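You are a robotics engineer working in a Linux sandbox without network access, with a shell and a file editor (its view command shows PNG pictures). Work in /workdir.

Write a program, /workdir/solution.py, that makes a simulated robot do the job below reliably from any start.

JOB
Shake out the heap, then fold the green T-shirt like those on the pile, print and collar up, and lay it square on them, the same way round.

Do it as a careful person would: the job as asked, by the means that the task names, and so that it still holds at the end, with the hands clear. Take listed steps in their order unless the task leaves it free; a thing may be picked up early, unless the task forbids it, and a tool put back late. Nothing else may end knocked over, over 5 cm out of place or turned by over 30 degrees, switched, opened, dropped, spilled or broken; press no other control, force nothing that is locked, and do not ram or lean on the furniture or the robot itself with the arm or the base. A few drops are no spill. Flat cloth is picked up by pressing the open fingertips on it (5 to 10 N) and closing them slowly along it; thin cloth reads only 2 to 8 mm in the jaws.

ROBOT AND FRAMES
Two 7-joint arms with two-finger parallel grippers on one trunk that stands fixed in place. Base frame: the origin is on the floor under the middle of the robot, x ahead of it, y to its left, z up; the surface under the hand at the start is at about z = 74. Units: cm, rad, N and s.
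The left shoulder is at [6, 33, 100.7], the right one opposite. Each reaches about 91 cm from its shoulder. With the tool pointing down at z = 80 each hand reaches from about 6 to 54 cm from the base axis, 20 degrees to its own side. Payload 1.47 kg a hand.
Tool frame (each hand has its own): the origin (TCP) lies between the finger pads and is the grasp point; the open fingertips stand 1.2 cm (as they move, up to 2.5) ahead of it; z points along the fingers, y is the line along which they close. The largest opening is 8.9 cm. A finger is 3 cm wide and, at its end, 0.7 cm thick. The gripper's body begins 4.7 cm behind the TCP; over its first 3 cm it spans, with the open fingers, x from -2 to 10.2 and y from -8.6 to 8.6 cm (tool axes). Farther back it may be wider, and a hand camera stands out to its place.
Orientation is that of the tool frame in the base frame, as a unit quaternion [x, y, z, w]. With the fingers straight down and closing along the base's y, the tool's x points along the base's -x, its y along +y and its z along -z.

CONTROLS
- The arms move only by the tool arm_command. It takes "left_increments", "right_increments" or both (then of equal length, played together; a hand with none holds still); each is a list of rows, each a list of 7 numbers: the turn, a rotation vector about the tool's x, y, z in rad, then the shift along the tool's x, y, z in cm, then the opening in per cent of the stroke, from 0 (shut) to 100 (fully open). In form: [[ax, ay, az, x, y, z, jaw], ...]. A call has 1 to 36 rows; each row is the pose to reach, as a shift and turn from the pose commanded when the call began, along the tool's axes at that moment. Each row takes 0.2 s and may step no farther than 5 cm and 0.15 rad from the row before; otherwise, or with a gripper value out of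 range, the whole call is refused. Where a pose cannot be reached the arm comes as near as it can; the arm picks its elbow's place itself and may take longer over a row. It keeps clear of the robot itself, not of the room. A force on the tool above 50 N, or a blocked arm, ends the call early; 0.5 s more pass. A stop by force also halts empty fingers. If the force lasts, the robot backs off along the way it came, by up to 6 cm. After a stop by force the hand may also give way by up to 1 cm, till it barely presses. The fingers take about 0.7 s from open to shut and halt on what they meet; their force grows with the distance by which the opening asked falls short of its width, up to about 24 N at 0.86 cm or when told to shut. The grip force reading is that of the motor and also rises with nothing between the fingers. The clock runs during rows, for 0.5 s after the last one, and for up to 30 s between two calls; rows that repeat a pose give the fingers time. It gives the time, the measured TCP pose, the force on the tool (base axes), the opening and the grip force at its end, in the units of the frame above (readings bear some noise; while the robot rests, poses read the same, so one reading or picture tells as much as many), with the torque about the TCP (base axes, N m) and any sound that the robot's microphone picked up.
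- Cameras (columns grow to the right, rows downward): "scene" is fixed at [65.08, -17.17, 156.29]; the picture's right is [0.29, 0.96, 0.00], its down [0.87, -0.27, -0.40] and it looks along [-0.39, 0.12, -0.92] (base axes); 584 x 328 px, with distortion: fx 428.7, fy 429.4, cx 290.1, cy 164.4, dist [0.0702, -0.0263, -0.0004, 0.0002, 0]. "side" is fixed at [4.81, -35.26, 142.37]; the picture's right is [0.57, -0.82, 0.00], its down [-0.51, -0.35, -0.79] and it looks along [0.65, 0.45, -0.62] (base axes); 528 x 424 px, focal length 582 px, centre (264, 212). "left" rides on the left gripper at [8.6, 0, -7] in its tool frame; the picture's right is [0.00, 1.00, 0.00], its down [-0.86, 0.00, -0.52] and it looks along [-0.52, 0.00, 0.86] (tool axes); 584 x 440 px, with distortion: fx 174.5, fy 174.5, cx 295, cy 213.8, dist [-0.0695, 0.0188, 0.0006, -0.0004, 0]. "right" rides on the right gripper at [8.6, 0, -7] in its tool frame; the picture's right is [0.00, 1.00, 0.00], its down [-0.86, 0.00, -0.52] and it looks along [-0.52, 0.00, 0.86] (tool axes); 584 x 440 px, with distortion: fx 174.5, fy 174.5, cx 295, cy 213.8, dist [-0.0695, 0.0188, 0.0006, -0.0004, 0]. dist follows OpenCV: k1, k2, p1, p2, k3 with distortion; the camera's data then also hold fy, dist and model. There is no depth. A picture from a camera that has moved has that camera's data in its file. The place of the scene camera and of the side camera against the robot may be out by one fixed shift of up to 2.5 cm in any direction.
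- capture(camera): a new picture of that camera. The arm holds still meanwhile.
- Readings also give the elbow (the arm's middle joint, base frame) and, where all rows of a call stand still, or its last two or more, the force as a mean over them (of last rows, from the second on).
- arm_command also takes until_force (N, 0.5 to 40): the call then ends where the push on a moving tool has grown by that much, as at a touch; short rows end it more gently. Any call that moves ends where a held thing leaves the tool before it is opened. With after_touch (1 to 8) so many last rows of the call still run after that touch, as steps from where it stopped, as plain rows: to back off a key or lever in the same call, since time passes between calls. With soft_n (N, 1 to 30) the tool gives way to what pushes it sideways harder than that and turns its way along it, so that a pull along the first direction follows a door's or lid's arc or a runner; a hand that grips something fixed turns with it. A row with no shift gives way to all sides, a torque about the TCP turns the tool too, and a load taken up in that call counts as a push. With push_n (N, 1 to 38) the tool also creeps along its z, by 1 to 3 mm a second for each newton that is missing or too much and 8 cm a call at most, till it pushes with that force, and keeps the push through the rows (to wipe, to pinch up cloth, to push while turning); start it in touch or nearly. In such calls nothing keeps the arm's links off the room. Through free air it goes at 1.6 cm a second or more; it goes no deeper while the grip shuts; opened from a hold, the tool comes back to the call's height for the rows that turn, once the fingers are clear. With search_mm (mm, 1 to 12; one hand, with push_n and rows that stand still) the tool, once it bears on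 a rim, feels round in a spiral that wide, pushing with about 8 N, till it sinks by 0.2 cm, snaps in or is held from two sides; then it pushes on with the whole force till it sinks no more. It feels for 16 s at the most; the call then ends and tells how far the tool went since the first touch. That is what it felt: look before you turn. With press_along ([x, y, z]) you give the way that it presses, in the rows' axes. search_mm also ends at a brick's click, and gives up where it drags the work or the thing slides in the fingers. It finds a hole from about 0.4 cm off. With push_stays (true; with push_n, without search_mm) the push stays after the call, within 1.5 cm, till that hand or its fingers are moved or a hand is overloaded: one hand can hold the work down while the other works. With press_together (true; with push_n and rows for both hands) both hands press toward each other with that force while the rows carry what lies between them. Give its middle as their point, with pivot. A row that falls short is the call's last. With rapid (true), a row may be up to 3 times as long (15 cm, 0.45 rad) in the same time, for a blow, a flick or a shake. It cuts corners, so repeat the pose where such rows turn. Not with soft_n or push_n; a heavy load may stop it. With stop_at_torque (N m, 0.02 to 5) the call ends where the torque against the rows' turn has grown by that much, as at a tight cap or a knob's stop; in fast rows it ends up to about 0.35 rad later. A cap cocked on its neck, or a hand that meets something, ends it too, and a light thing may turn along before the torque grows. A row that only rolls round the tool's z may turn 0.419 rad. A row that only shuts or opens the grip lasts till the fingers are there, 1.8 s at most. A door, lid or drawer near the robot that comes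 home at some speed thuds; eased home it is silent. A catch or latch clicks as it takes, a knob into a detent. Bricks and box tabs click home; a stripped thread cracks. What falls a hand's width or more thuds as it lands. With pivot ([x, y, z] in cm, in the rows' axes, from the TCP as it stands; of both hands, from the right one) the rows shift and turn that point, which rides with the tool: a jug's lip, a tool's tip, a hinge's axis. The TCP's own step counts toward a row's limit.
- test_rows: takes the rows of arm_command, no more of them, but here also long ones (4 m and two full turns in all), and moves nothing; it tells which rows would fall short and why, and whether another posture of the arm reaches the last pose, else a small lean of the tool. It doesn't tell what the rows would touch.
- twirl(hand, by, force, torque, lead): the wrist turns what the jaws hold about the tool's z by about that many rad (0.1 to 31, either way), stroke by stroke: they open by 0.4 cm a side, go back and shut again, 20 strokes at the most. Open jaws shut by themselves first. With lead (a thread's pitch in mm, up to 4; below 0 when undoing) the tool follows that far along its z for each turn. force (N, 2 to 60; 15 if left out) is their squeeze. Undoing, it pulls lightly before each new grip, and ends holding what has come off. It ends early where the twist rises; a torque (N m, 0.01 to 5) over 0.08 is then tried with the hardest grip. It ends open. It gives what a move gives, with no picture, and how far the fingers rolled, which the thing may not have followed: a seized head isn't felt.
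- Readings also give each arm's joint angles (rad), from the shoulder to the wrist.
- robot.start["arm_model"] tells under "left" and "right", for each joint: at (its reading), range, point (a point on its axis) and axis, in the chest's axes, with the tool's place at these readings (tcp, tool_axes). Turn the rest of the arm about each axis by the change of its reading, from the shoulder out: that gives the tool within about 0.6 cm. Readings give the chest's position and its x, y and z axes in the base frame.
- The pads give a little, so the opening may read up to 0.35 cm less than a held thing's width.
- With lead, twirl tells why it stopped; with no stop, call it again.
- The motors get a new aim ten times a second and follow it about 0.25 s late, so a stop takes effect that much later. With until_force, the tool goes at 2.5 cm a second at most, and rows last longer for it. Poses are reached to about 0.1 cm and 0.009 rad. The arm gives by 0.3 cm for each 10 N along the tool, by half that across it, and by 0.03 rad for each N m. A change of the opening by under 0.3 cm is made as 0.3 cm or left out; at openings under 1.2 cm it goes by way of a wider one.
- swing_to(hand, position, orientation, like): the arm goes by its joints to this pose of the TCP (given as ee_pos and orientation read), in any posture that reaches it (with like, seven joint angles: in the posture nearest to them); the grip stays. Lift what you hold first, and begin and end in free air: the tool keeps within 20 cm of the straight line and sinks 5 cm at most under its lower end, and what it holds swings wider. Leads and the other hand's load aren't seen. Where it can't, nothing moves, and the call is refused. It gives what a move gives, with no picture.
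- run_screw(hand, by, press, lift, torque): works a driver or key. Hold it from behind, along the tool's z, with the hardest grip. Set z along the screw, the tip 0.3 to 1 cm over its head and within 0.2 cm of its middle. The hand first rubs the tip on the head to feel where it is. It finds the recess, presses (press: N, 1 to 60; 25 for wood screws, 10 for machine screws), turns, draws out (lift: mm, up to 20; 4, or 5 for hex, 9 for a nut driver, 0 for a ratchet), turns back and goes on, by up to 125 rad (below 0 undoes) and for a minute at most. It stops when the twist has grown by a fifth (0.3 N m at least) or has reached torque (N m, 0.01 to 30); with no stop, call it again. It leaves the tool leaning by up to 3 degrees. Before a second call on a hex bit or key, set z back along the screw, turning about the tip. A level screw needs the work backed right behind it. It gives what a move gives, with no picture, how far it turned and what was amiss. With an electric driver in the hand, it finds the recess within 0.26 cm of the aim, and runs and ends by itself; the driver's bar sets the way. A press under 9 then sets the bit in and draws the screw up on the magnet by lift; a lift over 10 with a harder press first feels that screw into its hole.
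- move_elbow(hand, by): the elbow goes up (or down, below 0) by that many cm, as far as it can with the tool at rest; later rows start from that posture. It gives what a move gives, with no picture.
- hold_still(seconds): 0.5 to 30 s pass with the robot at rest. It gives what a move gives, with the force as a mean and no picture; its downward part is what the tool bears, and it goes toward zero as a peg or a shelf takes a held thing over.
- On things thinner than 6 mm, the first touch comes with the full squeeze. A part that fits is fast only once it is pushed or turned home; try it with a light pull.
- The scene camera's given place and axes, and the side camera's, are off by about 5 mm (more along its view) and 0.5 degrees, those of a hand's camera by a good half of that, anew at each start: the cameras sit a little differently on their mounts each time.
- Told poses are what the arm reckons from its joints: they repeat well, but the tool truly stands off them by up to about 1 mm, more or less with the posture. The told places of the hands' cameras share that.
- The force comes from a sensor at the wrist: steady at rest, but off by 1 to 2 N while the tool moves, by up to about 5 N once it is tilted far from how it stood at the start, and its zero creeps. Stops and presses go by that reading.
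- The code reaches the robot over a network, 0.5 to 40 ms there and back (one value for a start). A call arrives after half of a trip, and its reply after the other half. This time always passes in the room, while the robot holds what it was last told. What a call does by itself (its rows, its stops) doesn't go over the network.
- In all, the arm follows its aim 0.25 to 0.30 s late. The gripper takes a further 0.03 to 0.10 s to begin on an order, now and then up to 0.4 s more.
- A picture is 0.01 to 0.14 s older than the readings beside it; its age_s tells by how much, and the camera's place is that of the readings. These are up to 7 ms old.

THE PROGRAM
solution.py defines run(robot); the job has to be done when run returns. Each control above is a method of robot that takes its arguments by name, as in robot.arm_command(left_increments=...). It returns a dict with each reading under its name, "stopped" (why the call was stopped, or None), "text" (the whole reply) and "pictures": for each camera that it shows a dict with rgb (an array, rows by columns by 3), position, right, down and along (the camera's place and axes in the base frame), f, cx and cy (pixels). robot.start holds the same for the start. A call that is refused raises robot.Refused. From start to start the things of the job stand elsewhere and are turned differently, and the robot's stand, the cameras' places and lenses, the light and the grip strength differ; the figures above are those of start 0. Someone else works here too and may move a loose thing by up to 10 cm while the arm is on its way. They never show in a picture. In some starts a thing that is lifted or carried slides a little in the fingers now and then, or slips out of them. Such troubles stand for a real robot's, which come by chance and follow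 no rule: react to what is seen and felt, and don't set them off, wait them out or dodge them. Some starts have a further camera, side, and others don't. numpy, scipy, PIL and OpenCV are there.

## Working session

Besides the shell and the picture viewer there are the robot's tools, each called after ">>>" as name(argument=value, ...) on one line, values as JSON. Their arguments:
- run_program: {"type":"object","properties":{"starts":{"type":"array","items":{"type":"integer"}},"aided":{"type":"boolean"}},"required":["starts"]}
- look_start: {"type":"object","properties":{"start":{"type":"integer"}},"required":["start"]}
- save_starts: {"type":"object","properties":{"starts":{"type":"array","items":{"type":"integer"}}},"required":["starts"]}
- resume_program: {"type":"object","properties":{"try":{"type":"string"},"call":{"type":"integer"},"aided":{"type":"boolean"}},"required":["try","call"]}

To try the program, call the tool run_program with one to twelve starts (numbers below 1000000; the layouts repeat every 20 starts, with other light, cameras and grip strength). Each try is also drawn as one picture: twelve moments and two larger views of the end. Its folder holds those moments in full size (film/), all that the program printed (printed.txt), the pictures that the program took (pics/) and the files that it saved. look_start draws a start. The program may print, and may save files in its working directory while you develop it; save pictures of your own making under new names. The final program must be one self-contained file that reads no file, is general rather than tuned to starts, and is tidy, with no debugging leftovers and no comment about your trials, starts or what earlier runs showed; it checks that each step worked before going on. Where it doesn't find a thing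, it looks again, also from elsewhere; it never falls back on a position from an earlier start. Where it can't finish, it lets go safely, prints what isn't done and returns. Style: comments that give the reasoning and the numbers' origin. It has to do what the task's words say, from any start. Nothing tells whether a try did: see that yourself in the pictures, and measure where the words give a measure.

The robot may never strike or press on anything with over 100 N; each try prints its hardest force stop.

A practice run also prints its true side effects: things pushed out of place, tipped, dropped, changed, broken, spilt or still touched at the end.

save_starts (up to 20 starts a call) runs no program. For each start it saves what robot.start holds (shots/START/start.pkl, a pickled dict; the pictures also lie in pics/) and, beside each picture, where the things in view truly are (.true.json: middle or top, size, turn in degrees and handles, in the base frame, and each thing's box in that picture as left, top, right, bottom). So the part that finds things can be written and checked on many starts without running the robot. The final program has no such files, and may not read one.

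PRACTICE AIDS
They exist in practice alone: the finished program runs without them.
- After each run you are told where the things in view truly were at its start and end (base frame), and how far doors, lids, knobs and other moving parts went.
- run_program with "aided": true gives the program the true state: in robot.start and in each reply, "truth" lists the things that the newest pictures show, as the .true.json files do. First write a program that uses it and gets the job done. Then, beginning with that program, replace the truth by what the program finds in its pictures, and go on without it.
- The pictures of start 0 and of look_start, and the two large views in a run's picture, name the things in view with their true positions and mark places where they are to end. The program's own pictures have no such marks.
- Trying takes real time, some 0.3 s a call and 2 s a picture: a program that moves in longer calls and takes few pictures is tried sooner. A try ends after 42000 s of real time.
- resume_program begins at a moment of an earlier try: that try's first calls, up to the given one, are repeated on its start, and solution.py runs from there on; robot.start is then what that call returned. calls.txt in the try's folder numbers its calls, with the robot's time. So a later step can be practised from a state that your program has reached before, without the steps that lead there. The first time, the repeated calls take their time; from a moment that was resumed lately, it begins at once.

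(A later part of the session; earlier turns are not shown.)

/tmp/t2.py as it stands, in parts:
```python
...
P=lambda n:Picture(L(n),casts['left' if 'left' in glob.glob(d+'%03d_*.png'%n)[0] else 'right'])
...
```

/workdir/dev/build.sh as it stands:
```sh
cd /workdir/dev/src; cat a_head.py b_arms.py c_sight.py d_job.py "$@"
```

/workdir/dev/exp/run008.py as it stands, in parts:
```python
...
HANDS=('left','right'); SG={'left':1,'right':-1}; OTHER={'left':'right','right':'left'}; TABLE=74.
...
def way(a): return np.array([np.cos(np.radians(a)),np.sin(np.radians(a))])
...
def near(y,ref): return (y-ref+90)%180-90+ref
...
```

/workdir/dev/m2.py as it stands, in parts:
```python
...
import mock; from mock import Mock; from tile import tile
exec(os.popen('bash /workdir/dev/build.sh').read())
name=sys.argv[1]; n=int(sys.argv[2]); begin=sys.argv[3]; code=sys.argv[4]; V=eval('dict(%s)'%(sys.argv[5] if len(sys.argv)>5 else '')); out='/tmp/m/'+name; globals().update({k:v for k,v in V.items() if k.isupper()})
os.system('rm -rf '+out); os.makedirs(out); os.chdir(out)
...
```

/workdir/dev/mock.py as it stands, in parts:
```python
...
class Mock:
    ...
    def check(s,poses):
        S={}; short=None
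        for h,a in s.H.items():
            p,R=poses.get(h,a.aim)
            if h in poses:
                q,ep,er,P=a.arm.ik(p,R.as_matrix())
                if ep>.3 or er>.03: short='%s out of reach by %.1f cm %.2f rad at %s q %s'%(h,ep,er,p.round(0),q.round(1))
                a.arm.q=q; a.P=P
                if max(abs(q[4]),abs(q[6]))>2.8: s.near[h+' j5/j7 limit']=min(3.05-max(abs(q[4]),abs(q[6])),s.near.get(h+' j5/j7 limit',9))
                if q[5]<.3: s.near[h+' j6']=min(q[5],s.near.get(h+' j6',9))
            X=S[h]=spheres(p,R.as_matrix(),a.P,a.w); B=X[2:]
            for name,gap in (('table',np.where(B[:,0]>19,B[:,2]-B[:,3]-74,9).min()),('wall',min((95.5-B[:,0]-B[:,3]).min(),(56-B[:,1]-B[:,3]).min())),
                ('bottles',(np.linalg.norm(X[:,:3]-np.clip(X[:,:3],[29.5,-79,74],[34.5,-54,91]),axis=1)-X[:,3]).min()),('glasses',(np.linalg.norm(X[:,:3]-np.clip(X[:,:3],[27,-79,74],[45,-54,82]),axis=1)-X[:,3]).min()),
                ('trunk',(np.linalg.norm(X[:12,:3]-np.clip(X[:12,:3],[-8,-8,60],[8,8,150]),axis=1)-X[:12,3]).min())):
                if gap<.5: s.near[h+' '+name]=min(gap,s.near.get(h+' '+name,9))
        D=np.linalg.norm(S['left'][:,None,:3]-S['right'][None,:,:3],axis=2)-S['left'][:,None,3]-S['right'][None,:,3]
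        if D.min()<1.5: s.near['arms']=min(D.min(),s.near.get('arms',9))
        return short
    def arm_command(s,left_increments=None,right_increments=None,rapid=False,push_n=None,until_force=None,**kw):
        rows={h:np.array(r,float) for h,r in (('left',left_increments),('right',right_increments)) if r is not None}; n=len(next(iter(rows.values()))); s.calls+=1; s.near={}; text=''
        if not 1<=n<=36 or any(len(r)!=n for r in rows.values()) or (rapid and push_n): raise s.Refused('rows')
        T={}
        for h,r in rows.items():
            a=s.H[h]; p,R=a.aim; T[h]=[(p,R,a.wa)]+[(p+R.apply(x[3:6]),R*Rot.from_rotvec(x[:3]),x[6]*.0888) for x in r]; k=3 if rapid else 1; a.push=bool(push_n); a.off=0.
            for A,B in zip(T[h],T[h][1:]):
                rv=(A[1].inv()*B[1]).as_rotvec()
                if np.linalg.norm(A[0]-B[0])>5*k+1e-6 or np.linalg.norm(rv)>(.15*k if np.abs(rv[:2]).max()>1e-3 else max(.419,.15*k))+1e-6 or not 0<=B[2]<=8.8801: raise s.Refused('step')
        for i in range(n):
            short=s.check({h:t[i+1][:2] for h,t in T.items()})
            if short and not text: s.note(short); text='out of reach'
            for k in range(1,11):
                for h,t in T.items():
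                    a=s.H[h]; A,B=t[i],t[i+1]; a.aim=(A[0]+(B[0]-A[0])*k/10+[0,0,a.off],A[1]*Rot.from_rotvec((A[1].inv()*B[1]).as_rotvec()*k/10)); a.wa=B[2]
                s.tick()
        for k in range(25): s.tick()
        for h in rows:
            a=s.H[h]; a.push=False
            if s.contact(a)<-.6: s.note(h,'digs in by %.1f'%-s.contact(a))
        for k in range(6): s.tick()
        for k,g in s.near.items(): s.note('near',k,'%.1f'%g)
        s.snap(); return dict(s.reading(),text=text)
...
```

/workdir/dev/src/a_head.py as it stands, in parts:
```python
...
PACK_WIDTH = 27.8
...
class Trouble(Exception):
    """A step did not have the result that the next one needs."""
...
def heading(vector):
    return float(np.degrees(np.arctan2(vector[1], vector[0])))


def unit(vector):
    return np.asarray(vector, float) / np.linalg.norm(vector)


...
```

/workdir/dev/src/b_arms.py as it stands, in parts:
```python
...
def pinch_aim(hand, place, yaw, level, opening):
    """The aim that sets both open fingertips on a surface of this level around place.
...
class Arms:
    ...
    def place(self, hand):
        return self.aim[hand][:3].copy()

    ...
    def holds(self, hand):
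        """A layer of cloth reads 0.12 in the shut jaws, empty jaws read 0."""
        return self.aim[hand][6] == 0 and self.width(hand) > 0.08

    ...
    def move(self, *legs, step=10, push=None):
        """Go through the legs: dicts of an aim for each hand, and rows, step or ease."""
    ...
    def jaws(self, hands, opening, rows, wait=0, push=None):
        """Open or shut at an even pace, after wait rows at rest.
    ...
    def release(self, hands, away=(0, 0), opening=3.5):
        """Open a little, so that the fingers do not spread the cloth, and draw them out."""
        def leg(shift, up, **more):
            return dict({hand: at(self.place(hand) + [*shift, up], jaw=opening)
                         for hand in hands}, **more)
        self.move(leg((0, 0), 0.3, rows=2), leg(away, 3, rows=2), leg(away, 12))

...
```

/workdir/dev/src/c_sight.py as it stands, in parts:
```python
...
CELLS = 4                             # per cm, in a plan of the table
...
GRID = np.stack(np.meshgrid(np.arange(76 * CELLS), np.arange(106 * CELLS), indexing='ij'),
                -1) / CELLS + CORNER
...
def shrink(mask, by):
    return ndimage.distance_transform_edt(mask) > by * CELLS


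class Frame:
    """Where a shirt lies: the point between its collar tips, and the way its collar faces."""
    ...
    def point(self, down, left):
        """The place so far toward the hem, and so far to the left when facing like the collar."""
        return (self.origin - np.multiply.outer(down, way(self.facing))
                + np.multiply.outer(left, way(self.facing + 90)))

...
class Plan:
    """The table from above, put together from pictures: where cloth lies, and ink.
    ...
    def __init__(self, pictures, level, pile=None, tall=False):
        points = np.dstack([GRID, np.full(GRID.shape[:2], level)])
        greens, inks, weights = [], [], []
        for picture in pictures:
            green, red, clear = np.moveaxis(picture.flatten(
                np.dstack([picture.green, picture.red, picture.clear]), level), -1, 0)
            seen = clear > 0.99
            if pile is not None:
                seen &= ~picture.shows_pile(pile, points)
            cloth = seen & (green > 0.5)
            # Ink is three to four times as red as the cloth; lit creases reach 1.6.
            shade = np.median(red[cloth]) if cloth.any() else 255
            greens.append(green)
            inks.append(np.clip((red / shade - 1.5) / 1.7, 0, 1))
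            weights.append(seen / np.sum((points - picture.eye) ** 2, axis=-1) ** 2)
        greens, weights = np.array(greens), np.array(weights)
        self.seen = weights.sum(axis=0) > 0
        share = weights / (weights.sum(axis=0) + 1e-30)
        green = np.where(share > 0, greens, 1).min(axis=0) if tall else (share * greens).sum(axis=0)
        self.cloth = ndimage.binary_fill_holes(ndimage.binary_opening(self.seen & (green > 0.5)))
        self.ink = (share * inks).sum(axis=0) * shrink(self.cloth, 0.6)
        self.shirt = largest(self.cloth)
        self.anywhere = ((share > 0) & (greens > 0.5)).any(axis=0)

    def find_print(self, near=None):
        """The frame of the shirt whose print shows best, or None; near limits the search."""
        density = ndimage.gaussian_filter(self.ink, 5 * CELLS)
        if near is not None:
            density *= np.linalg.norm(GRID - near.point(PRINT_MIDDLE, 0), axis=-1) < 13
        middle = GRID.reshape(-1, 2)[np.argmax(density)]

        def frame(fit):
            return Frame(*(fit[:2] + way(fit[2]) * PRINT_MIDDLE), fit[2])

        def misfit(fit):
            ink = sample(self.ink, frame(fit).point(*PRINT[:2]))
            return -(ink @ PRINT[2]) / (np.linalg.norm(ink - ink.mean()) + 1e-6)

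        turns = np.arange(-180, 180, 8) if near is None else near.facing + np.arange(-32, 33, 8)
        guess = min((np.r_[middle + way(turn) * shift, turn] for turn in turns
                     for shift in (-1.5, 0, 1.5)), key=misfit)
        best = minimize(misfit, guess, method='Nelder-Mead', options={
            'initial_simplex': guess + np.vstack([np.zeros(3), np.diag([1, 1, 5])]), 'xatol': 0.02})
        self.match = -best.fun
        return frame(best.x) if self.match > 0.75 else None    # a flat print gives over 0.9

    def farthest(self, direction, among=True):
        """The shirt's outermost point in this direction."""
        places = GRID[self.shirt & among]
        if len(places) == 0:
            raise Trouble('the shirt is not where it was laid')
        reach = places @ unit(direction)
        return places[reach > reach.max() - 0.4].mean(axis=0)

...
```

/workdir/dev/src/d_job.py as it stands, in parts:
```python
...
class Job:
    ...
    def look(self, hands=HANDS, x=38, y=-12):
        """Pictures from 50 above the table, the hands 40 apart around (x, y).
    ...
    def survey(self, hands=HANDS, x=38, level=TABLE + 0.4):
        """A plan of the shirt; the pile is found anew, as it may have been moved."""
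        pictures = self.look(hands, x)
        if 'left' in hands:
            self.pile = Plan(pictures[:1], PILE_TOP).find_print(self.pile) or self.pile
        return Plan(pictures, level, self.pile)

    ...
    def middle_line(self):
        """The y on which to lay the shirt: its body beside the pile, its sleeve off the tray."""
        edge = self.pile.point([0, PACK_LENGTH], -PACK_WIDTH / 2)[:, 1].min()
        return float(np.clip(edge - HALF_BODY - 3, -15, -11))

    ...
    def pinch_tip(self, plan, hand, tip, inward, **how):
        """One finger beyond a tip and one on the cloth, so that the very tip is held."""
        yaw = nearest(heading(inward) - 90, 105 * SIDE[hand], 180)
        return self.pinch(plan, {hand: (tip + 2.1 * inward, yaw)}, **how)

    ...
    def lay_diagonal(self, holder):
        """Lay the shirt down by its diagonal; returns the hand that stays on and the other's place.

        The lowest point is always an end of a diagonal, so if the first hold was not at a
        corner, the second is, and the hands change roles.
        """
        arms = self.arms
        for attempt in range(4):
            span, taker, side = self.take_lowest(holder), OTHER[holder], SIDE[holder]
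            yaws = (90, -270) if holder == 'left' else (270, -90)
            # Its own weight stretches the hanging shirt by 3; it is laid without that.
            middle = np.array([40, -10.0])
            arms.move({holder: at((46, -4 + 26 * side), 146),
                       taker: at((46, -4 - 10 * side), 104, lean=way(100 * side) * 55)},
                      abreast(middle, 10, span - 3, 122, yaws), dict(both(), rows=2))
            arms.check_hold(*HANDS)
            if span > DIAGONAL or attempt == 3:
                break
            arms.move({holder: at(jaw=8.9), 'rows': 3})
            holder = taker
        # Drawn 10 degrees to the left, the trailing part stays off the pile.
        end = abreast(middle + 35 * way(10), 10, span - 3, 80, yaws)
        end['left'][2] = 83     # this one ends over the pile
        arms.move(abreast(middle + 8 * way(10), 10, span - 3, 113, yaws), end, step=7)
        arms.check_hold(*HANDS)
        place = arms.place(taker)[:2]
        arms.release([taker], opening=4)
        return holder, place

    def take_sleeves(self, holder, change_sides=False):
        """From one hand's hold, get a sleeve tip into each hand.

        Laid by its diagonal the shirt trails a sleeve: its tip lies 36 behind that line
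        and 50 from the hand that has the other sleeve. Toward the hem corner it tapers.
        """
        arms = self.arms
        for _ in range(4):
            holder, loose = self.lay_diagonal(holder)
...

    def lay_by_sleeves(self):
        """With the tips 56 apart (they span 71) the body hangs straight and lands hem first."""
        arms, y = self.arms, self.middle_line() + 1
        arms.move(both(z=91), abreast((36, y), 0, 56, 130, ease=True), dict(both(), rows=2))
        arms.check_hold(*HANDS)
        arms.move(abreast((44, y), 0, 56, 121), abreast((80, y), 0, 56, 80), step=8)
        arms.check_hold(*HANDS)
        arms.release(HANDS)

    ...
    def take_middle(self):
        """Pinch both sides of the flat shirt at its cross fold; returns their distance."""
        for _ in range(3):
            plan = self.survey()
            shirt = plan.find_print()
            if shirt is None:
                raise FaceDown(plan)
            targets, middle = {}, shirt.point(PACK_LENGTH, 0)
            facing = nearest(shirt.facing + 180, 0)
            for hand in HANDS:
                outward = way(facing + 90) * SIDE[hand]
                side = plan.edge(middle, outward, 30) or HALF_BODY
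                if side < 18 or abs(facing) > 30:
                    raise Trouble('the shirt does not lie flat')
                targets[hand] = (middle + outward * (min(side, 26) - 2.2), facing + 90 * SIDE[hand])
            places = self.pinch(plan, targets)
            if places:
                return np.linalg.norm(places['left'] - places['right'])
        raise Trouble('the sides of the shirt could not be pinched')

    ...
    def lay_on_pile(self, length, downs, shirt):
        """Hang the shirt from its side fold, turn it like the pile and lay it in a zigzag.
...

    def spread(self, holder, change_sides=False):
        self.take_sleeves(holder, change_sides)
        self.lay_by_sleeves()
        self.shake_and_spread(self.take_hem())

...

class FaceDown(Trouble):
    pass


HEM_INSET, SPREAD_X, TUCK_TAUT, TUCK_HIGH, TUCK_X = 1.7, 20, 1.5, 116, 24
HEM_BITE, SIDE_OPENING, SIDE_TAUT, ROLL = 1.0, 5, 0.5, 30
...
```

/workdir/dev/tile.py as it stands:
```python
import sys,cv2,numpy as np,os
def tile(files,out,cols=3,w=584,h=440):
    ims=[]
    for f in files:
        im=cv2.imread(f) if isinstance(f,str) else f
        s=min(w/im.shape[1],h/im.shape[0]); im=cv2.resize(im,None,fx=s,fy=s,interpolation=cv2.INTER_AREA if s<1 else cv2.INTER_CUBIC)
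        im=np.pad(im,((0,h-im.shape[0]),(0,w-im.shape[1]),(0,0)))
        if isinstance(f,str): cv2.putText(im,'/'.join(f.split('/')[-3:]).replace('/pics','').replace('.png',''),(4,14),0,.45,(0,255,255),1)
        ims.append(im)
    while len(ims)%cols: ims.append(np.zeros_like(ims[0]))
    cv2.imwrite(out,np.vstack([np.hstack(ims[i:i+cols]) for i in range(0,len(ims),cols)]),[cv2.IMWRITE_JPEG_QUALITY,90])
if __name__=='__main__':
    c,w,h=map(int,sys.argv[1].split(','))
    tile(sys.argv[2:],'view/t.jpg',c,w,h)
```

View /workdir/view/t.jpg

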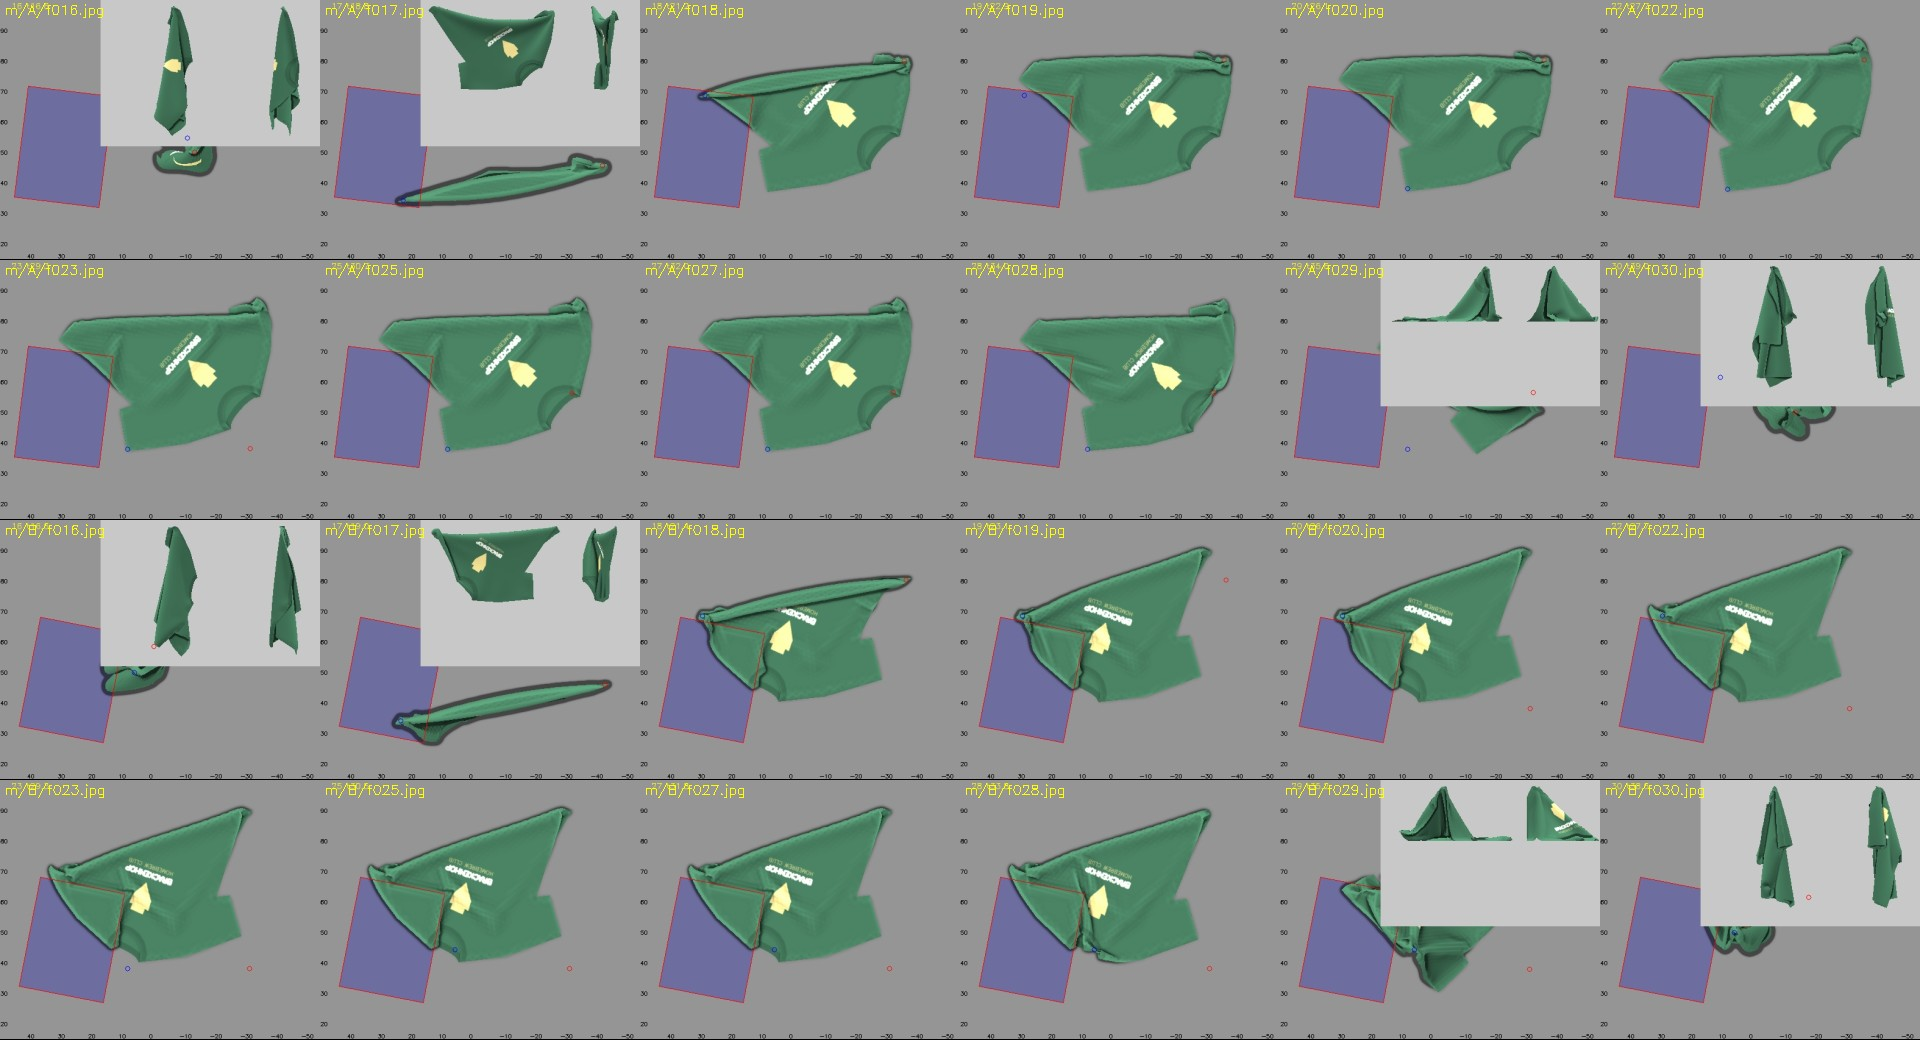

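View /workdir/view/u.jpg

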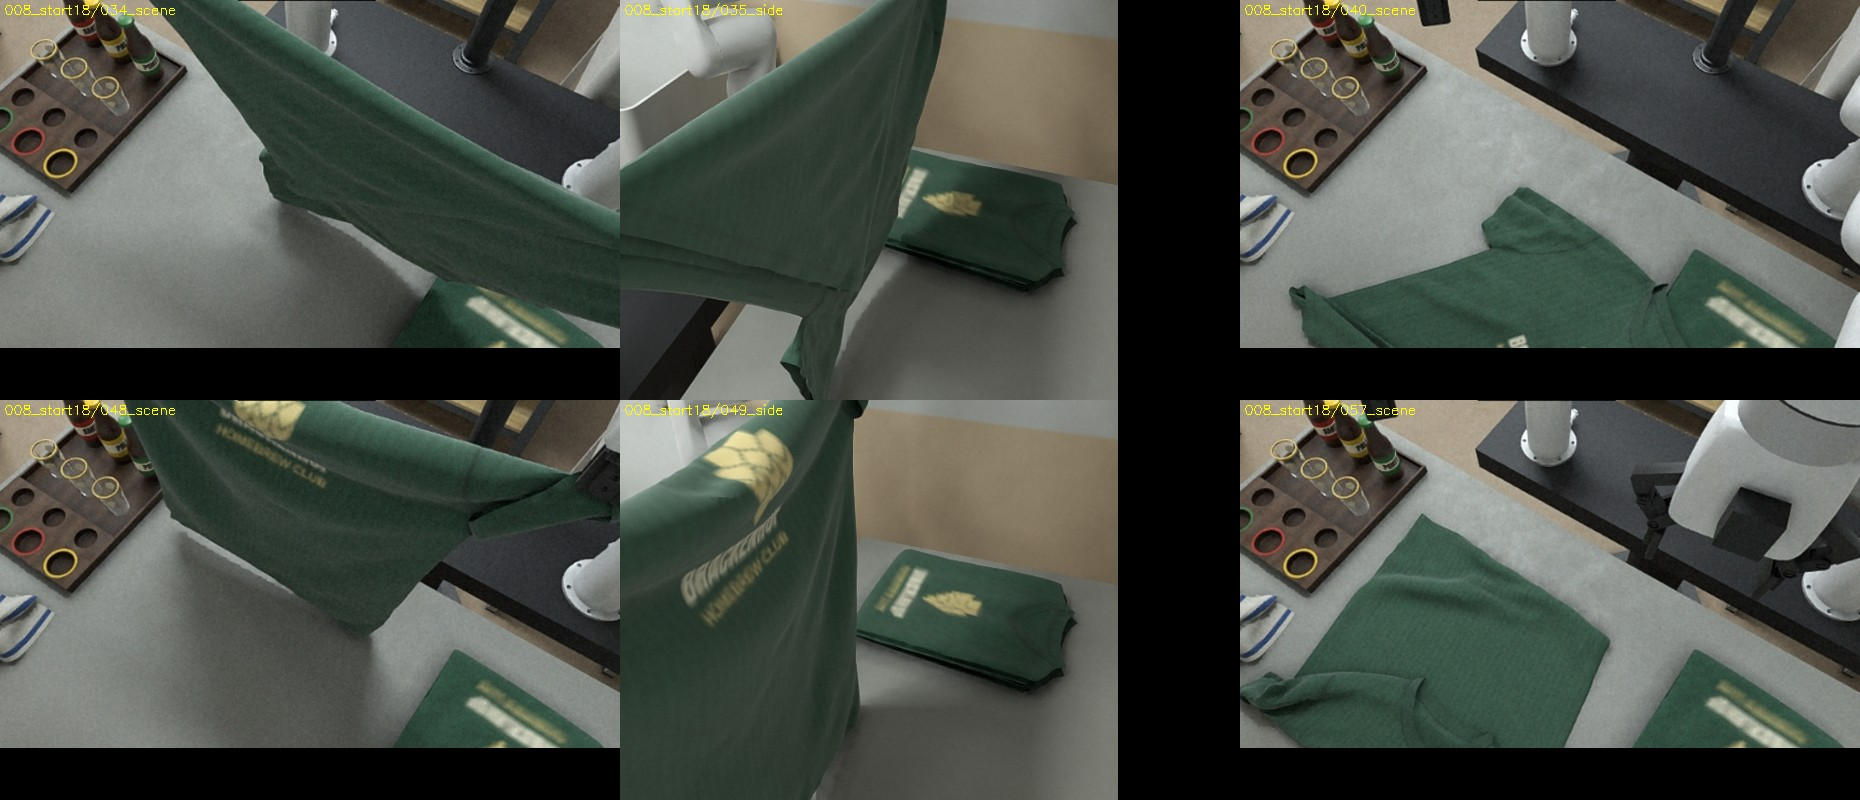

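```bash
cd /workdir; cat dev/arm.py; python3 - <<'EOF'
import re
p='dev/src/d_job.py'; s=open(p).read()
a=s.index("    def take_sleeves("); b=s.index("    def lay_by_sleeves(")
s=s[:a]+'''    def take_sleeves(self, holder):
        """From one hand's hold, get a sleeve tip into each hand, the print facing ahead.

        Laid by its diagonal the shirt trails a sleeve. 20 behind that line its outline is
        15 in from the end with the hem corner, but only 5 from the end with the sleeve.
        """
        arms = self.arms
        for _ in range(4):
            holder, ends = self.lay_diagonal(holder)
            leftward = unit(ends['left'] - ends['right'])
            backward = way(heading(leftward) + 90)
            along, behind = (GRID - ends['right']) @ leftward, (GRID - ends['right']) @ backward
            for _ in range(4):
                plan = self.survey([hand for hand in HANDS if not arms.holds(hand)])
                band = plan.shirt & (np.abs(behind - 20) < 2)
                sleeve_end = 'right' if (along[band] < 11).any() else 'left'
                outward = unit(backward - SIDE[sleeve_end] * leftward)
                tip = plan.farthest(outward, behind > 24)
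                # Each hand must get its own side's sleeve; if the back is up, they are swapped.
                taker = OTHER[sleeve_end] if plan.shows_print() else sleeve_end
                if arms.holds(holder) and not holder == sleeve_end != taker:
                    arms.release([holder], opening=4)
                elif self.pinch_tip(plan, taker, tip, -outward):
                    break
            else:
                raise Trouble('the trailing sleeve could not be pinched')
            if arms.holds(OTHER[taker]):
                return
            holder = taker
        raise Trouble('the sleeves were not found')

'''+s[b:]
s=s.replace('''returns the hand that stays on and the other's place.''','''returns the hand that stays on, and both ends.''')
s=s.replace('''        place = arms.place(taker)[:2]
        arms.release([taker], opening=4)
        return holder, place''','''        ends = {hand: arms.place(hand)[:2] for hand in HANDS}
        arms.release([taker], opening=4)
        return holder, ends''')
s=s.replace('''                raise FaceDown(plan)''','''                raise Trouble('the spread shirt does not show its print')''')
s=s.replace('''    def spread(self, holder, change_sides=False):
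        self.take_sleeves(holder, change_sides)''','''    def spread(self, holder):
        self.take_sleeves(holder)''')
s=s.replace('''class FaceDown(Trouble):
    pass


''','')
open(p,'w').write(s)
p='dev/src/c_sight.py'; s=open(p).read()
s=s.replace('''        self.ink = (share * inks).sum(axis=0) * shrink(self.cloth, 0.6)
''','''        self.pale = (share * inks).sum(axis=0)
        self.ink = self.pale * shrink(self.cloth, 0.6)
''')
s=s.replace('''    def find_print(self, near=None):''','''    def shows_print(self):
        """Whether any ink shows; gaps as wide as the text count as shirt, even if half hidden."""
        return self.pale[shrink(~shrink(~self.shirt, 2), 2.6)].sum() > 8 * CELLS ** 2

    def find_print(self, near=None):''')
open(p,'w').write(s)
EOF
cat >> /tmp/t2.py <<'EOF'
for ns in ((39,),(55,56),(76,77),(3,4)):
    plan=Plan([P(n) for n in ns],TABLE+.4,pile); print(ns,plan.pale[shrink(~shrink(~plan.shirt, 2), 2.6)].sum()/16)
EOF
python3 /tmp/t2.py | tail -4
```

```text
import numpy as np, pickle
from scipy.spatial.transform import Rotation as Rot
AM=pickle.load(open('/workdir/shots/0/start.pkl','rb'))['arm_model']; CH=np.array([0,0,100.69])
def rod(a,t):
    K=np.array([[0,-a[2],a[1]],[a[2],0,-a[0]],[-a[1],a[0],0]]); return np.eye(3)+np.sin(t)*K+(1-np.cos(t))*K@K
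class Arm:
    def __init__(s,h):
        m=AM[h]; s.h=h; s.q0=np.array(m['at']); s.q=s.q0.copy(); s.lim=np.array(m['range']); s.P=np.array(m['point'])+CH; s.A=np.array(m['axis']); s.A/=np.linalg.norm(s.A,axis=1,keepdims=True)
        s.tcp=np.array(m['tcp'])+CH; s.R0=Rot.from_matrix(np.array(m['tool_axes']).T).as_matrix()
    def fk(s,q):
        R=np.eye(3); t=np.zeros(3); P=[];A=[]
        for i in range(7):
            p=R@s.P[i]+t; a=R@s.A[i]; P.append(p); A.append(a); D=rod(a,q[i]-s.q0[i]); R=D@R; t=D@(t-p)+p
        return R@s.tcp+t,R@s.R0,np.array(P),np.array(A)
    def ik(s,p,R,q=None,n=30):
        q=(s.q if q is None else q).copy(); q[0]+=q[2]*np.cos(q[1]); q[2]=0; keep=[0,1,3,4,5,6]; lim=s.lim.copy(); lim[4]=lim[6]=-9,9; lim[3,0]=.42
        for it in range(n):
            x,Rx,P,A=s.fk(q); e=np.r_[(p-x)/30,Rot.from_matrix(R@Rx.T).as_rotvec()]
            if np.abs(e).max()<3e-4: break
            J=np.vstack([np.cross(A,x-P).T/30,A.T])[:,keep]; d=J.T@np.linalg.solve(J@J.T+1e-4*np.eye(6),e)
            q[keep]+=d*min(1,.3/np.abs(d).max()); q=np.clip(q,lim[:,0],lim[:,1])
        x,Rx,P,A=s.fk(q); return q,np.linalg.norm(p-x),Rot.from_matrix(R@Rx.T).magnitude(),P
def spheres(p,R,P,w=6):
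    """rough hull: fingers, body, camera, wrist, forearm, upper arm"""
    T=[([0,w/2+.4,1],1.2),([0,-w/2-.4,1],1.2),([0,w/2+1.5,-4.5],2.2),([0,-w/2-1.5,-4.5],2.2),([8,0,-8],3.2),([0,0,-10],4.5),([0,0,-15],4.5),([0,0,-20],4.5),([0,0,-25],5)]
    S=[(*(p+R@c),r) for c,r in T]
    S+=[(*(P[3]+(P[4]-P[3])*t),5.2) for t in np.linspace(0,1,7)]+[(*(P[0]+(P[2]-P[0])*t),5.5) for t in (0,.33,.66,1)]
    return np.array(S)
(39,) 0.496140103234211
(55, 56) 0.0018325374582927488
(76, 77) 85.60310955796584
(3, 4) 3.8322614238301744
```

```bash
cd /workdir; sed -i 's/shrink(~shrink(~plan.shirt, 2), 2.6)/shrink(~shrink(~plan.shirt, 4), 5)/' /tmp/t2.py; python3 /tmp/t2.py | tail -4
```

```text
(39,) 24.52847758500502
(55, 56) 0.0017060040033650664
(76, 77) 85.61805607469103
(3, 4) 4.308944085187563
```

```bash
cd /workdir; python3 - <<'EOF'
p='dev/src/c_sight.py'; s=open(p).read()
s=s.replace("self.pale[shrink(~shrink(~self.shirt, 2), 2.6)].sum() > 8 * CELLS ** 2","self.pale[shrink(~shrink(~self.shirt, 4), 5)].sum() > 12 * CELLS ** 2")
open(p,'w').write(s)
p='dev/mock.py'; s=open(p).read()
s=s.replace("if D.min()<1.5: s.near['arms']=min(D.min(),s.near.get('arms',9))","k='arms %d-%d'%np.unravel_index(D.argmin(),D.shape)\n        if D.min()<1.5: s.near[k]=min(D.min(),s.near.get(k,9))")
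s=s.replace("text='out of reach'","text='out of reach: row %d'%n")
open(p,'w').write(s)
EOF
cat > dev/kin.py <<'EOF'
import sys,os,numpy as np,collections,io,contextlib
sys.path.insert(0,'/workdir/dev')
import mock; from mock import Mock
exec(os.popen('bash /workdir/dev/build.sh').read())
V=eval('dict(%s)'%(sys.argv[2] if len(sys.argv)>2 else '')); globals().update({k:v for k,v in V.items() if k.isupper()})
for n in eval(sys.argv[1]):
    m=Mock(n,'/tmp/m/k',init=lambda m:None,pics=False); m.kine=True; j=Job(m); x,y,a=m.c.pile; j.pile=Frame(*([x,y]+way(np.degrees(a))*17.1),np.degrees(a)); A=j.arms
    j.picture=lambda h:None; my=j.middle_line(); m.note=lambda *a:m.warn.append('%d:'%m.calls+' '.join(map(str,a)))
    def pinch(T,level=74.7,opening=5):
        ab=lambda h:{k:pinch_aim(k,p,yaw,level,opening)+np.eye(7)[2]*h for k,(p,yaw) in T.items()}
        A.move(ab(9),step=12); A.move(dict(ab(2),rows=2),ab(.6)); A.jaws(list(T),0,rows=4,wait=3,push=7)
    try:
        j.look(); shirt=Frame(V.get('x0',33),my+V.get('dy',0),180+V.get('turn',0)); downs={'left':9,'right':34}
        pinch(j.side_targets(shirt,downs) if hasattr(j,'side_targets') else {h:(shirt.point(downs[h],-PACK_WIDTH/2),yaw) for h,yaw in zip(HANDS,(shirt.facing,shirt.facing-180))})
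        j.lay_on_pile(36,downs,shirt); j.look()
    except Trouble as e: print('TROUBLE',e)
    print(n,np.round([x,y,np.degrees(a)],1),' | '.join(w.replace('near ','') for w in m.warn))
EOF
python3 dev/kin.py "range(20)"
```

```text
0 [51.6 26.1  8. ] 2:arms 4-4 -0.4 | 5:arms 8-12 0.4 | 5:arms 8-13 0.2 | 5:arms 7-13 -0.8 | 5:right j5/j7 limit 0.2 | 5:arms 6-13 0.3 | 7:left j5/j7 limit -0.1 | 8:left j5/j7 limit -0.1
1 [44.9 28.5  8. ] 2:arms 4-4 -0.4 | 5:arms 8-12 0.6 | 5:arms 8-13 0.4 | 5:arms 7-13 -0.6 | 5:right j5/j7 limit 0.2 | 5:arms 6-13 0.2 | 7:left j5/j7 limit -0.2 | 8:left j5/j7 limit -0.1
2 [51.8 29.1 -7. ] 2:arms 4-4 -0.5 | 5:arms 8-12 1.0 | 5:arms 8-13 0.6 | 5:arms 7-13 -0.2 | 5:arms 6-13 0.3 | 5:right j5/j7 limit 0.2 | 6:left j5/j7 limit 0.2 | 7:left j5/j7 limit -0.4 | 7:right j6 0.3 | 8:left j5/j7 limit -0.3 | 8:right j6 0.2 | 9:right j6 0.2 | 10:arms 4-4 0.3
3 [ 53.6  26.8 -11. ] 2:arms 4-4 -0.4 | 5:arms 8-12 0.4 | 5:arms 8-13 0.2 | 5:arms 7-13 -0.8 | 5:right j5/j7 limit 0.2 | 5:arms 6-13 0.3 | 6:left j5/j7 limit 0.1 | 7:left j5/j7 limit -0.4 | 7:right j6 0.2 | 8:left j5/j7 limit -0.4 | 8:right j6 0.2 | 9:right j6 0.2 | 9:arms 12-8 1.5 | 10:arms 4-4 -0.2
4 [ 47.5  26.4 -11. ] 2:arms 4-4 -0.4 | 5:arms 8-12 0.4 | 5:arms 8-13 0.2 | 5:arms 7-13 -0.8 | 5:right j5/j7 limit 0.2 | 5:arms 6-13 0.3 | 6:left j5/j7 limit 0.2 | 7:left j5/j7 limit -0.4 | 7:right j6 0.1 | 8:left j5/j7 limit -0.4 | 8:right j6 0.1 | 8:right trunk 0.2 | 9:right j6 0.1 | 10:arms 4-4 -0.2
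5 [50.2 27.5  1. ] 2:arms 4-4 -0.5 | 5:arms 8-12 1.0 | 5:arms 8-13 0.7 | 5:arms 7-13 -0.2 | 5:arms 6-13 0.3 | 5:right j5/j7 limit 0.2 | 7:left j5/j7 limit -0.2 | 8:left j5/j7 limit -0.2 | 8:right j6 0.3 | 9:right j6 0.3 | 10:arms 4-4 1.1
6 [47.9 25.8  5. ] 1:right j5/j7 limit 0.2 | 2:arms 4-4 -0.4 | 5:arms 8-12 0.4 | 5:arms 8-13 0.2 | 5:arms 7-13 -0.8 | 5:right j5/j7 limit 0.2 | 5:arms 6-13 0.3 | 7:left j5/j7 limit -0.1 | 8:left j5/j7 limit -0.1 | 10:arms 4-4 1.3
7 [50.3 31.  -1. ] 2:arms 4-4 -0.6 | 5:arms 8-13 1.2 | 5:arms 7-13 0.5 | 5:arms 6-13 0.6 | 6:left j5/j7 limit 0.2 | 7:left j5/j7 limit -0.3 | 8:left j5/j7 limit -0.3 | 8:right j6 0.3 | 9:right j6 0.3 | 10:arms 4-4 0.9
8 [45.5 24.8 12. ] 2:arms 4-4 -0.4 | 5:arms 8-12 0.4 | 5:arms 8-13 0.2 | 5:arms 7-13 -0.8 | 5:right j5/j7 limit 0.2 | 5:arms 6-13 0.3 | 7:left j5/j7 limit -0.0 | 8:left j5/j7 limit -0.0
9 [49.2 26.7 -8. ] 2:arms 4-4 -0.4 | 5:arms 8-12 0.4 | 5:arms 8-13 0.2 | 5:arms 7-13 -0.8 | 5:right j5/j7 limit 0.2 | 5:arms 6-13 0.3 | 6:left j5/j7 limit 0.2 | 7:left j5/j7 limit -0.3 | 7:right j6 0.2 | 8:left j5/j7 limit -0.3 | 8:right j6 0.1 | 9:right j6 0.1 | 10:arms 4-4 0.2
10 [48.3 27.7 -6. ] 2:arms 4-4 -0.4 | 5:arms 8-12 0.6 | 5:arms 8-13 0.4 | 5:arms 7-13 -0.6 | 5:right j5/j7 limit 0.2 | 5:arms 6-13 0.2 | 6:left j5/j7 limit 0.2 | 7:left j5/j7 limit -0.3 | 7:right j6 0.2 | 8:left j5/j7 limit -0.3 | 8:right j6 0.2 | 9:right j6 0.2 | 10:arms 4-4 0.4
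11 [46.7 28.8  1. ] 2:arms 4-4 -0.5 | 5:arms 8-13 0.9 | 5:arms 7-13 0.2 | 5:arms 6-13 0.4 | 5:right j5/j7 limit 0.2 | 7:left j5/j7 limit -0.3 | 8:left j5/j7 limit -0.2 | 8:right j6 0.2 | 9:right j6 0.2 | 10:arms 4-4 1.1
12 [49.5 25.5  0. ] 2:arms 4-4 -0.4 | 5:arms 8-12 0.5 | 5:arms 8-13 0.3 | 5:arms 7-13 -0.7 | 5:right j5/j7 limit 0.2 | 5:arms 6-13 0.2 | 7:left j5/j7 limit -0.2 | 8:left j5/j7 limit -0.2 | 8:right j6 0.3 | 9:right j6 0.3 | 10:arms 4-4 1.0
13 [52.5 24.3 -5. ] 2:arms 4-4 -0.4 | 5:arms 8-12 0.4 | 5:arms 8-13 0.2 | 5:arms 7-13 -0.8 | 5:right j5/j7 limit 0.2 | 5:arms 6-13 0.3 | 7:left j5/j7 limit -0.3 | 8:left j5/j7 limit -0.2 | 8:right j6 0.2 | 9:right j6 0.2 | 10:arms 4-4 0.5
14 [52.4 26.1  0. ] 2:arms 4-4 -0.4 | 5:arms 8-12 0.7 | 5:arms 8-13 0.4 | 5:arms 7-13 -0.5 | 5:right j5/j7 limit 0.2 | 5:arms 6-13 0.3 | 7:left j5/j7 limit -0.2 | 8:left j5/j7 limit -0.2 | 10:arms 4-4 1.0
15 [47.2 28.3  1. ] 2:arms 4-4 -0.5 | 5:arms 8-12 1.4 | 5:arms 8-13 0.8 | 5:arms 7-13 0.1 | 5:arms 6-13 0.4 | 5:right j5/j7 limit 0.2 | 7:left j5/j7 limit -0.3 | 8:left j5/j7 limit -0.2 | 8:right j6 0.3 | 9:right j6 0.3 | 10:arms 4-4 1.1
16 [55.5 24.8 12. ] 1:right j5/j7 limit 0.2 | 2:arms 4-4 -0.4 | 5:arms 8-12 0.4 | 5:arms 8-13 0.2 | 5:arms 7-13 -0.8 | 5:right j5/j7 limit 0.2 | 5:arms 6-13 0.3 | 7:left j5/j7 limit -0.0 | 8:left j5/j7 limit 0.0
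17 [46.6 29.1  5. ] 2:arms 4-4 -0.5 | 5:arms 8-12 1.2 | 5:arms 8-13 0.7 | 5:arms 7-13 -0.1 | 5:arms 6-13 0.3 | 5:right j5/j7 limit 0.2 | 7:left j5/j7 limit -0.2 | 8:left j5/j7 limit -0.2 | 10:arms 4-4 1.3
18 [50.6 28.1 -3. ] 2:arms 4-4 -0.5 | 5:arms 8-12 1.1 | 5:arms 8-13 0.7 | 5:arms 7-13 -0.2 | 5:arms 6-13 0.4 | 5:right j5/j7 limit 0.2 | 6:left j5/j7 limit 0.2 | 7:left j5/j7 limit -0.3 | 8:left j5/j7 limit -0.3 | 8:right j6 0.2 | 9:right j6 0.2 | 10:arms 4-4 0.7
19 [ 52.9  27.7 -12. ] 2:arms 4-4 -0.4 | 5:arms 8-12 0.4 | 5:arms 8-13 0.2 | 5:arms 7-13 -0.8 | 5:right j5/j7 limit 0.2 | 5:arms 6-13 0.3 | 6:left j5/j7 limit 0.1 | 7:left j5/j7 limit -0.4 | 7:right j6 0.2 | 8:left j5/j7 limit -0.4 | 8:right j6 0.1 | 9:right j6 0.1 | 9:arms 12-8 1.4 | 10:arms 4-4 -0.4
```

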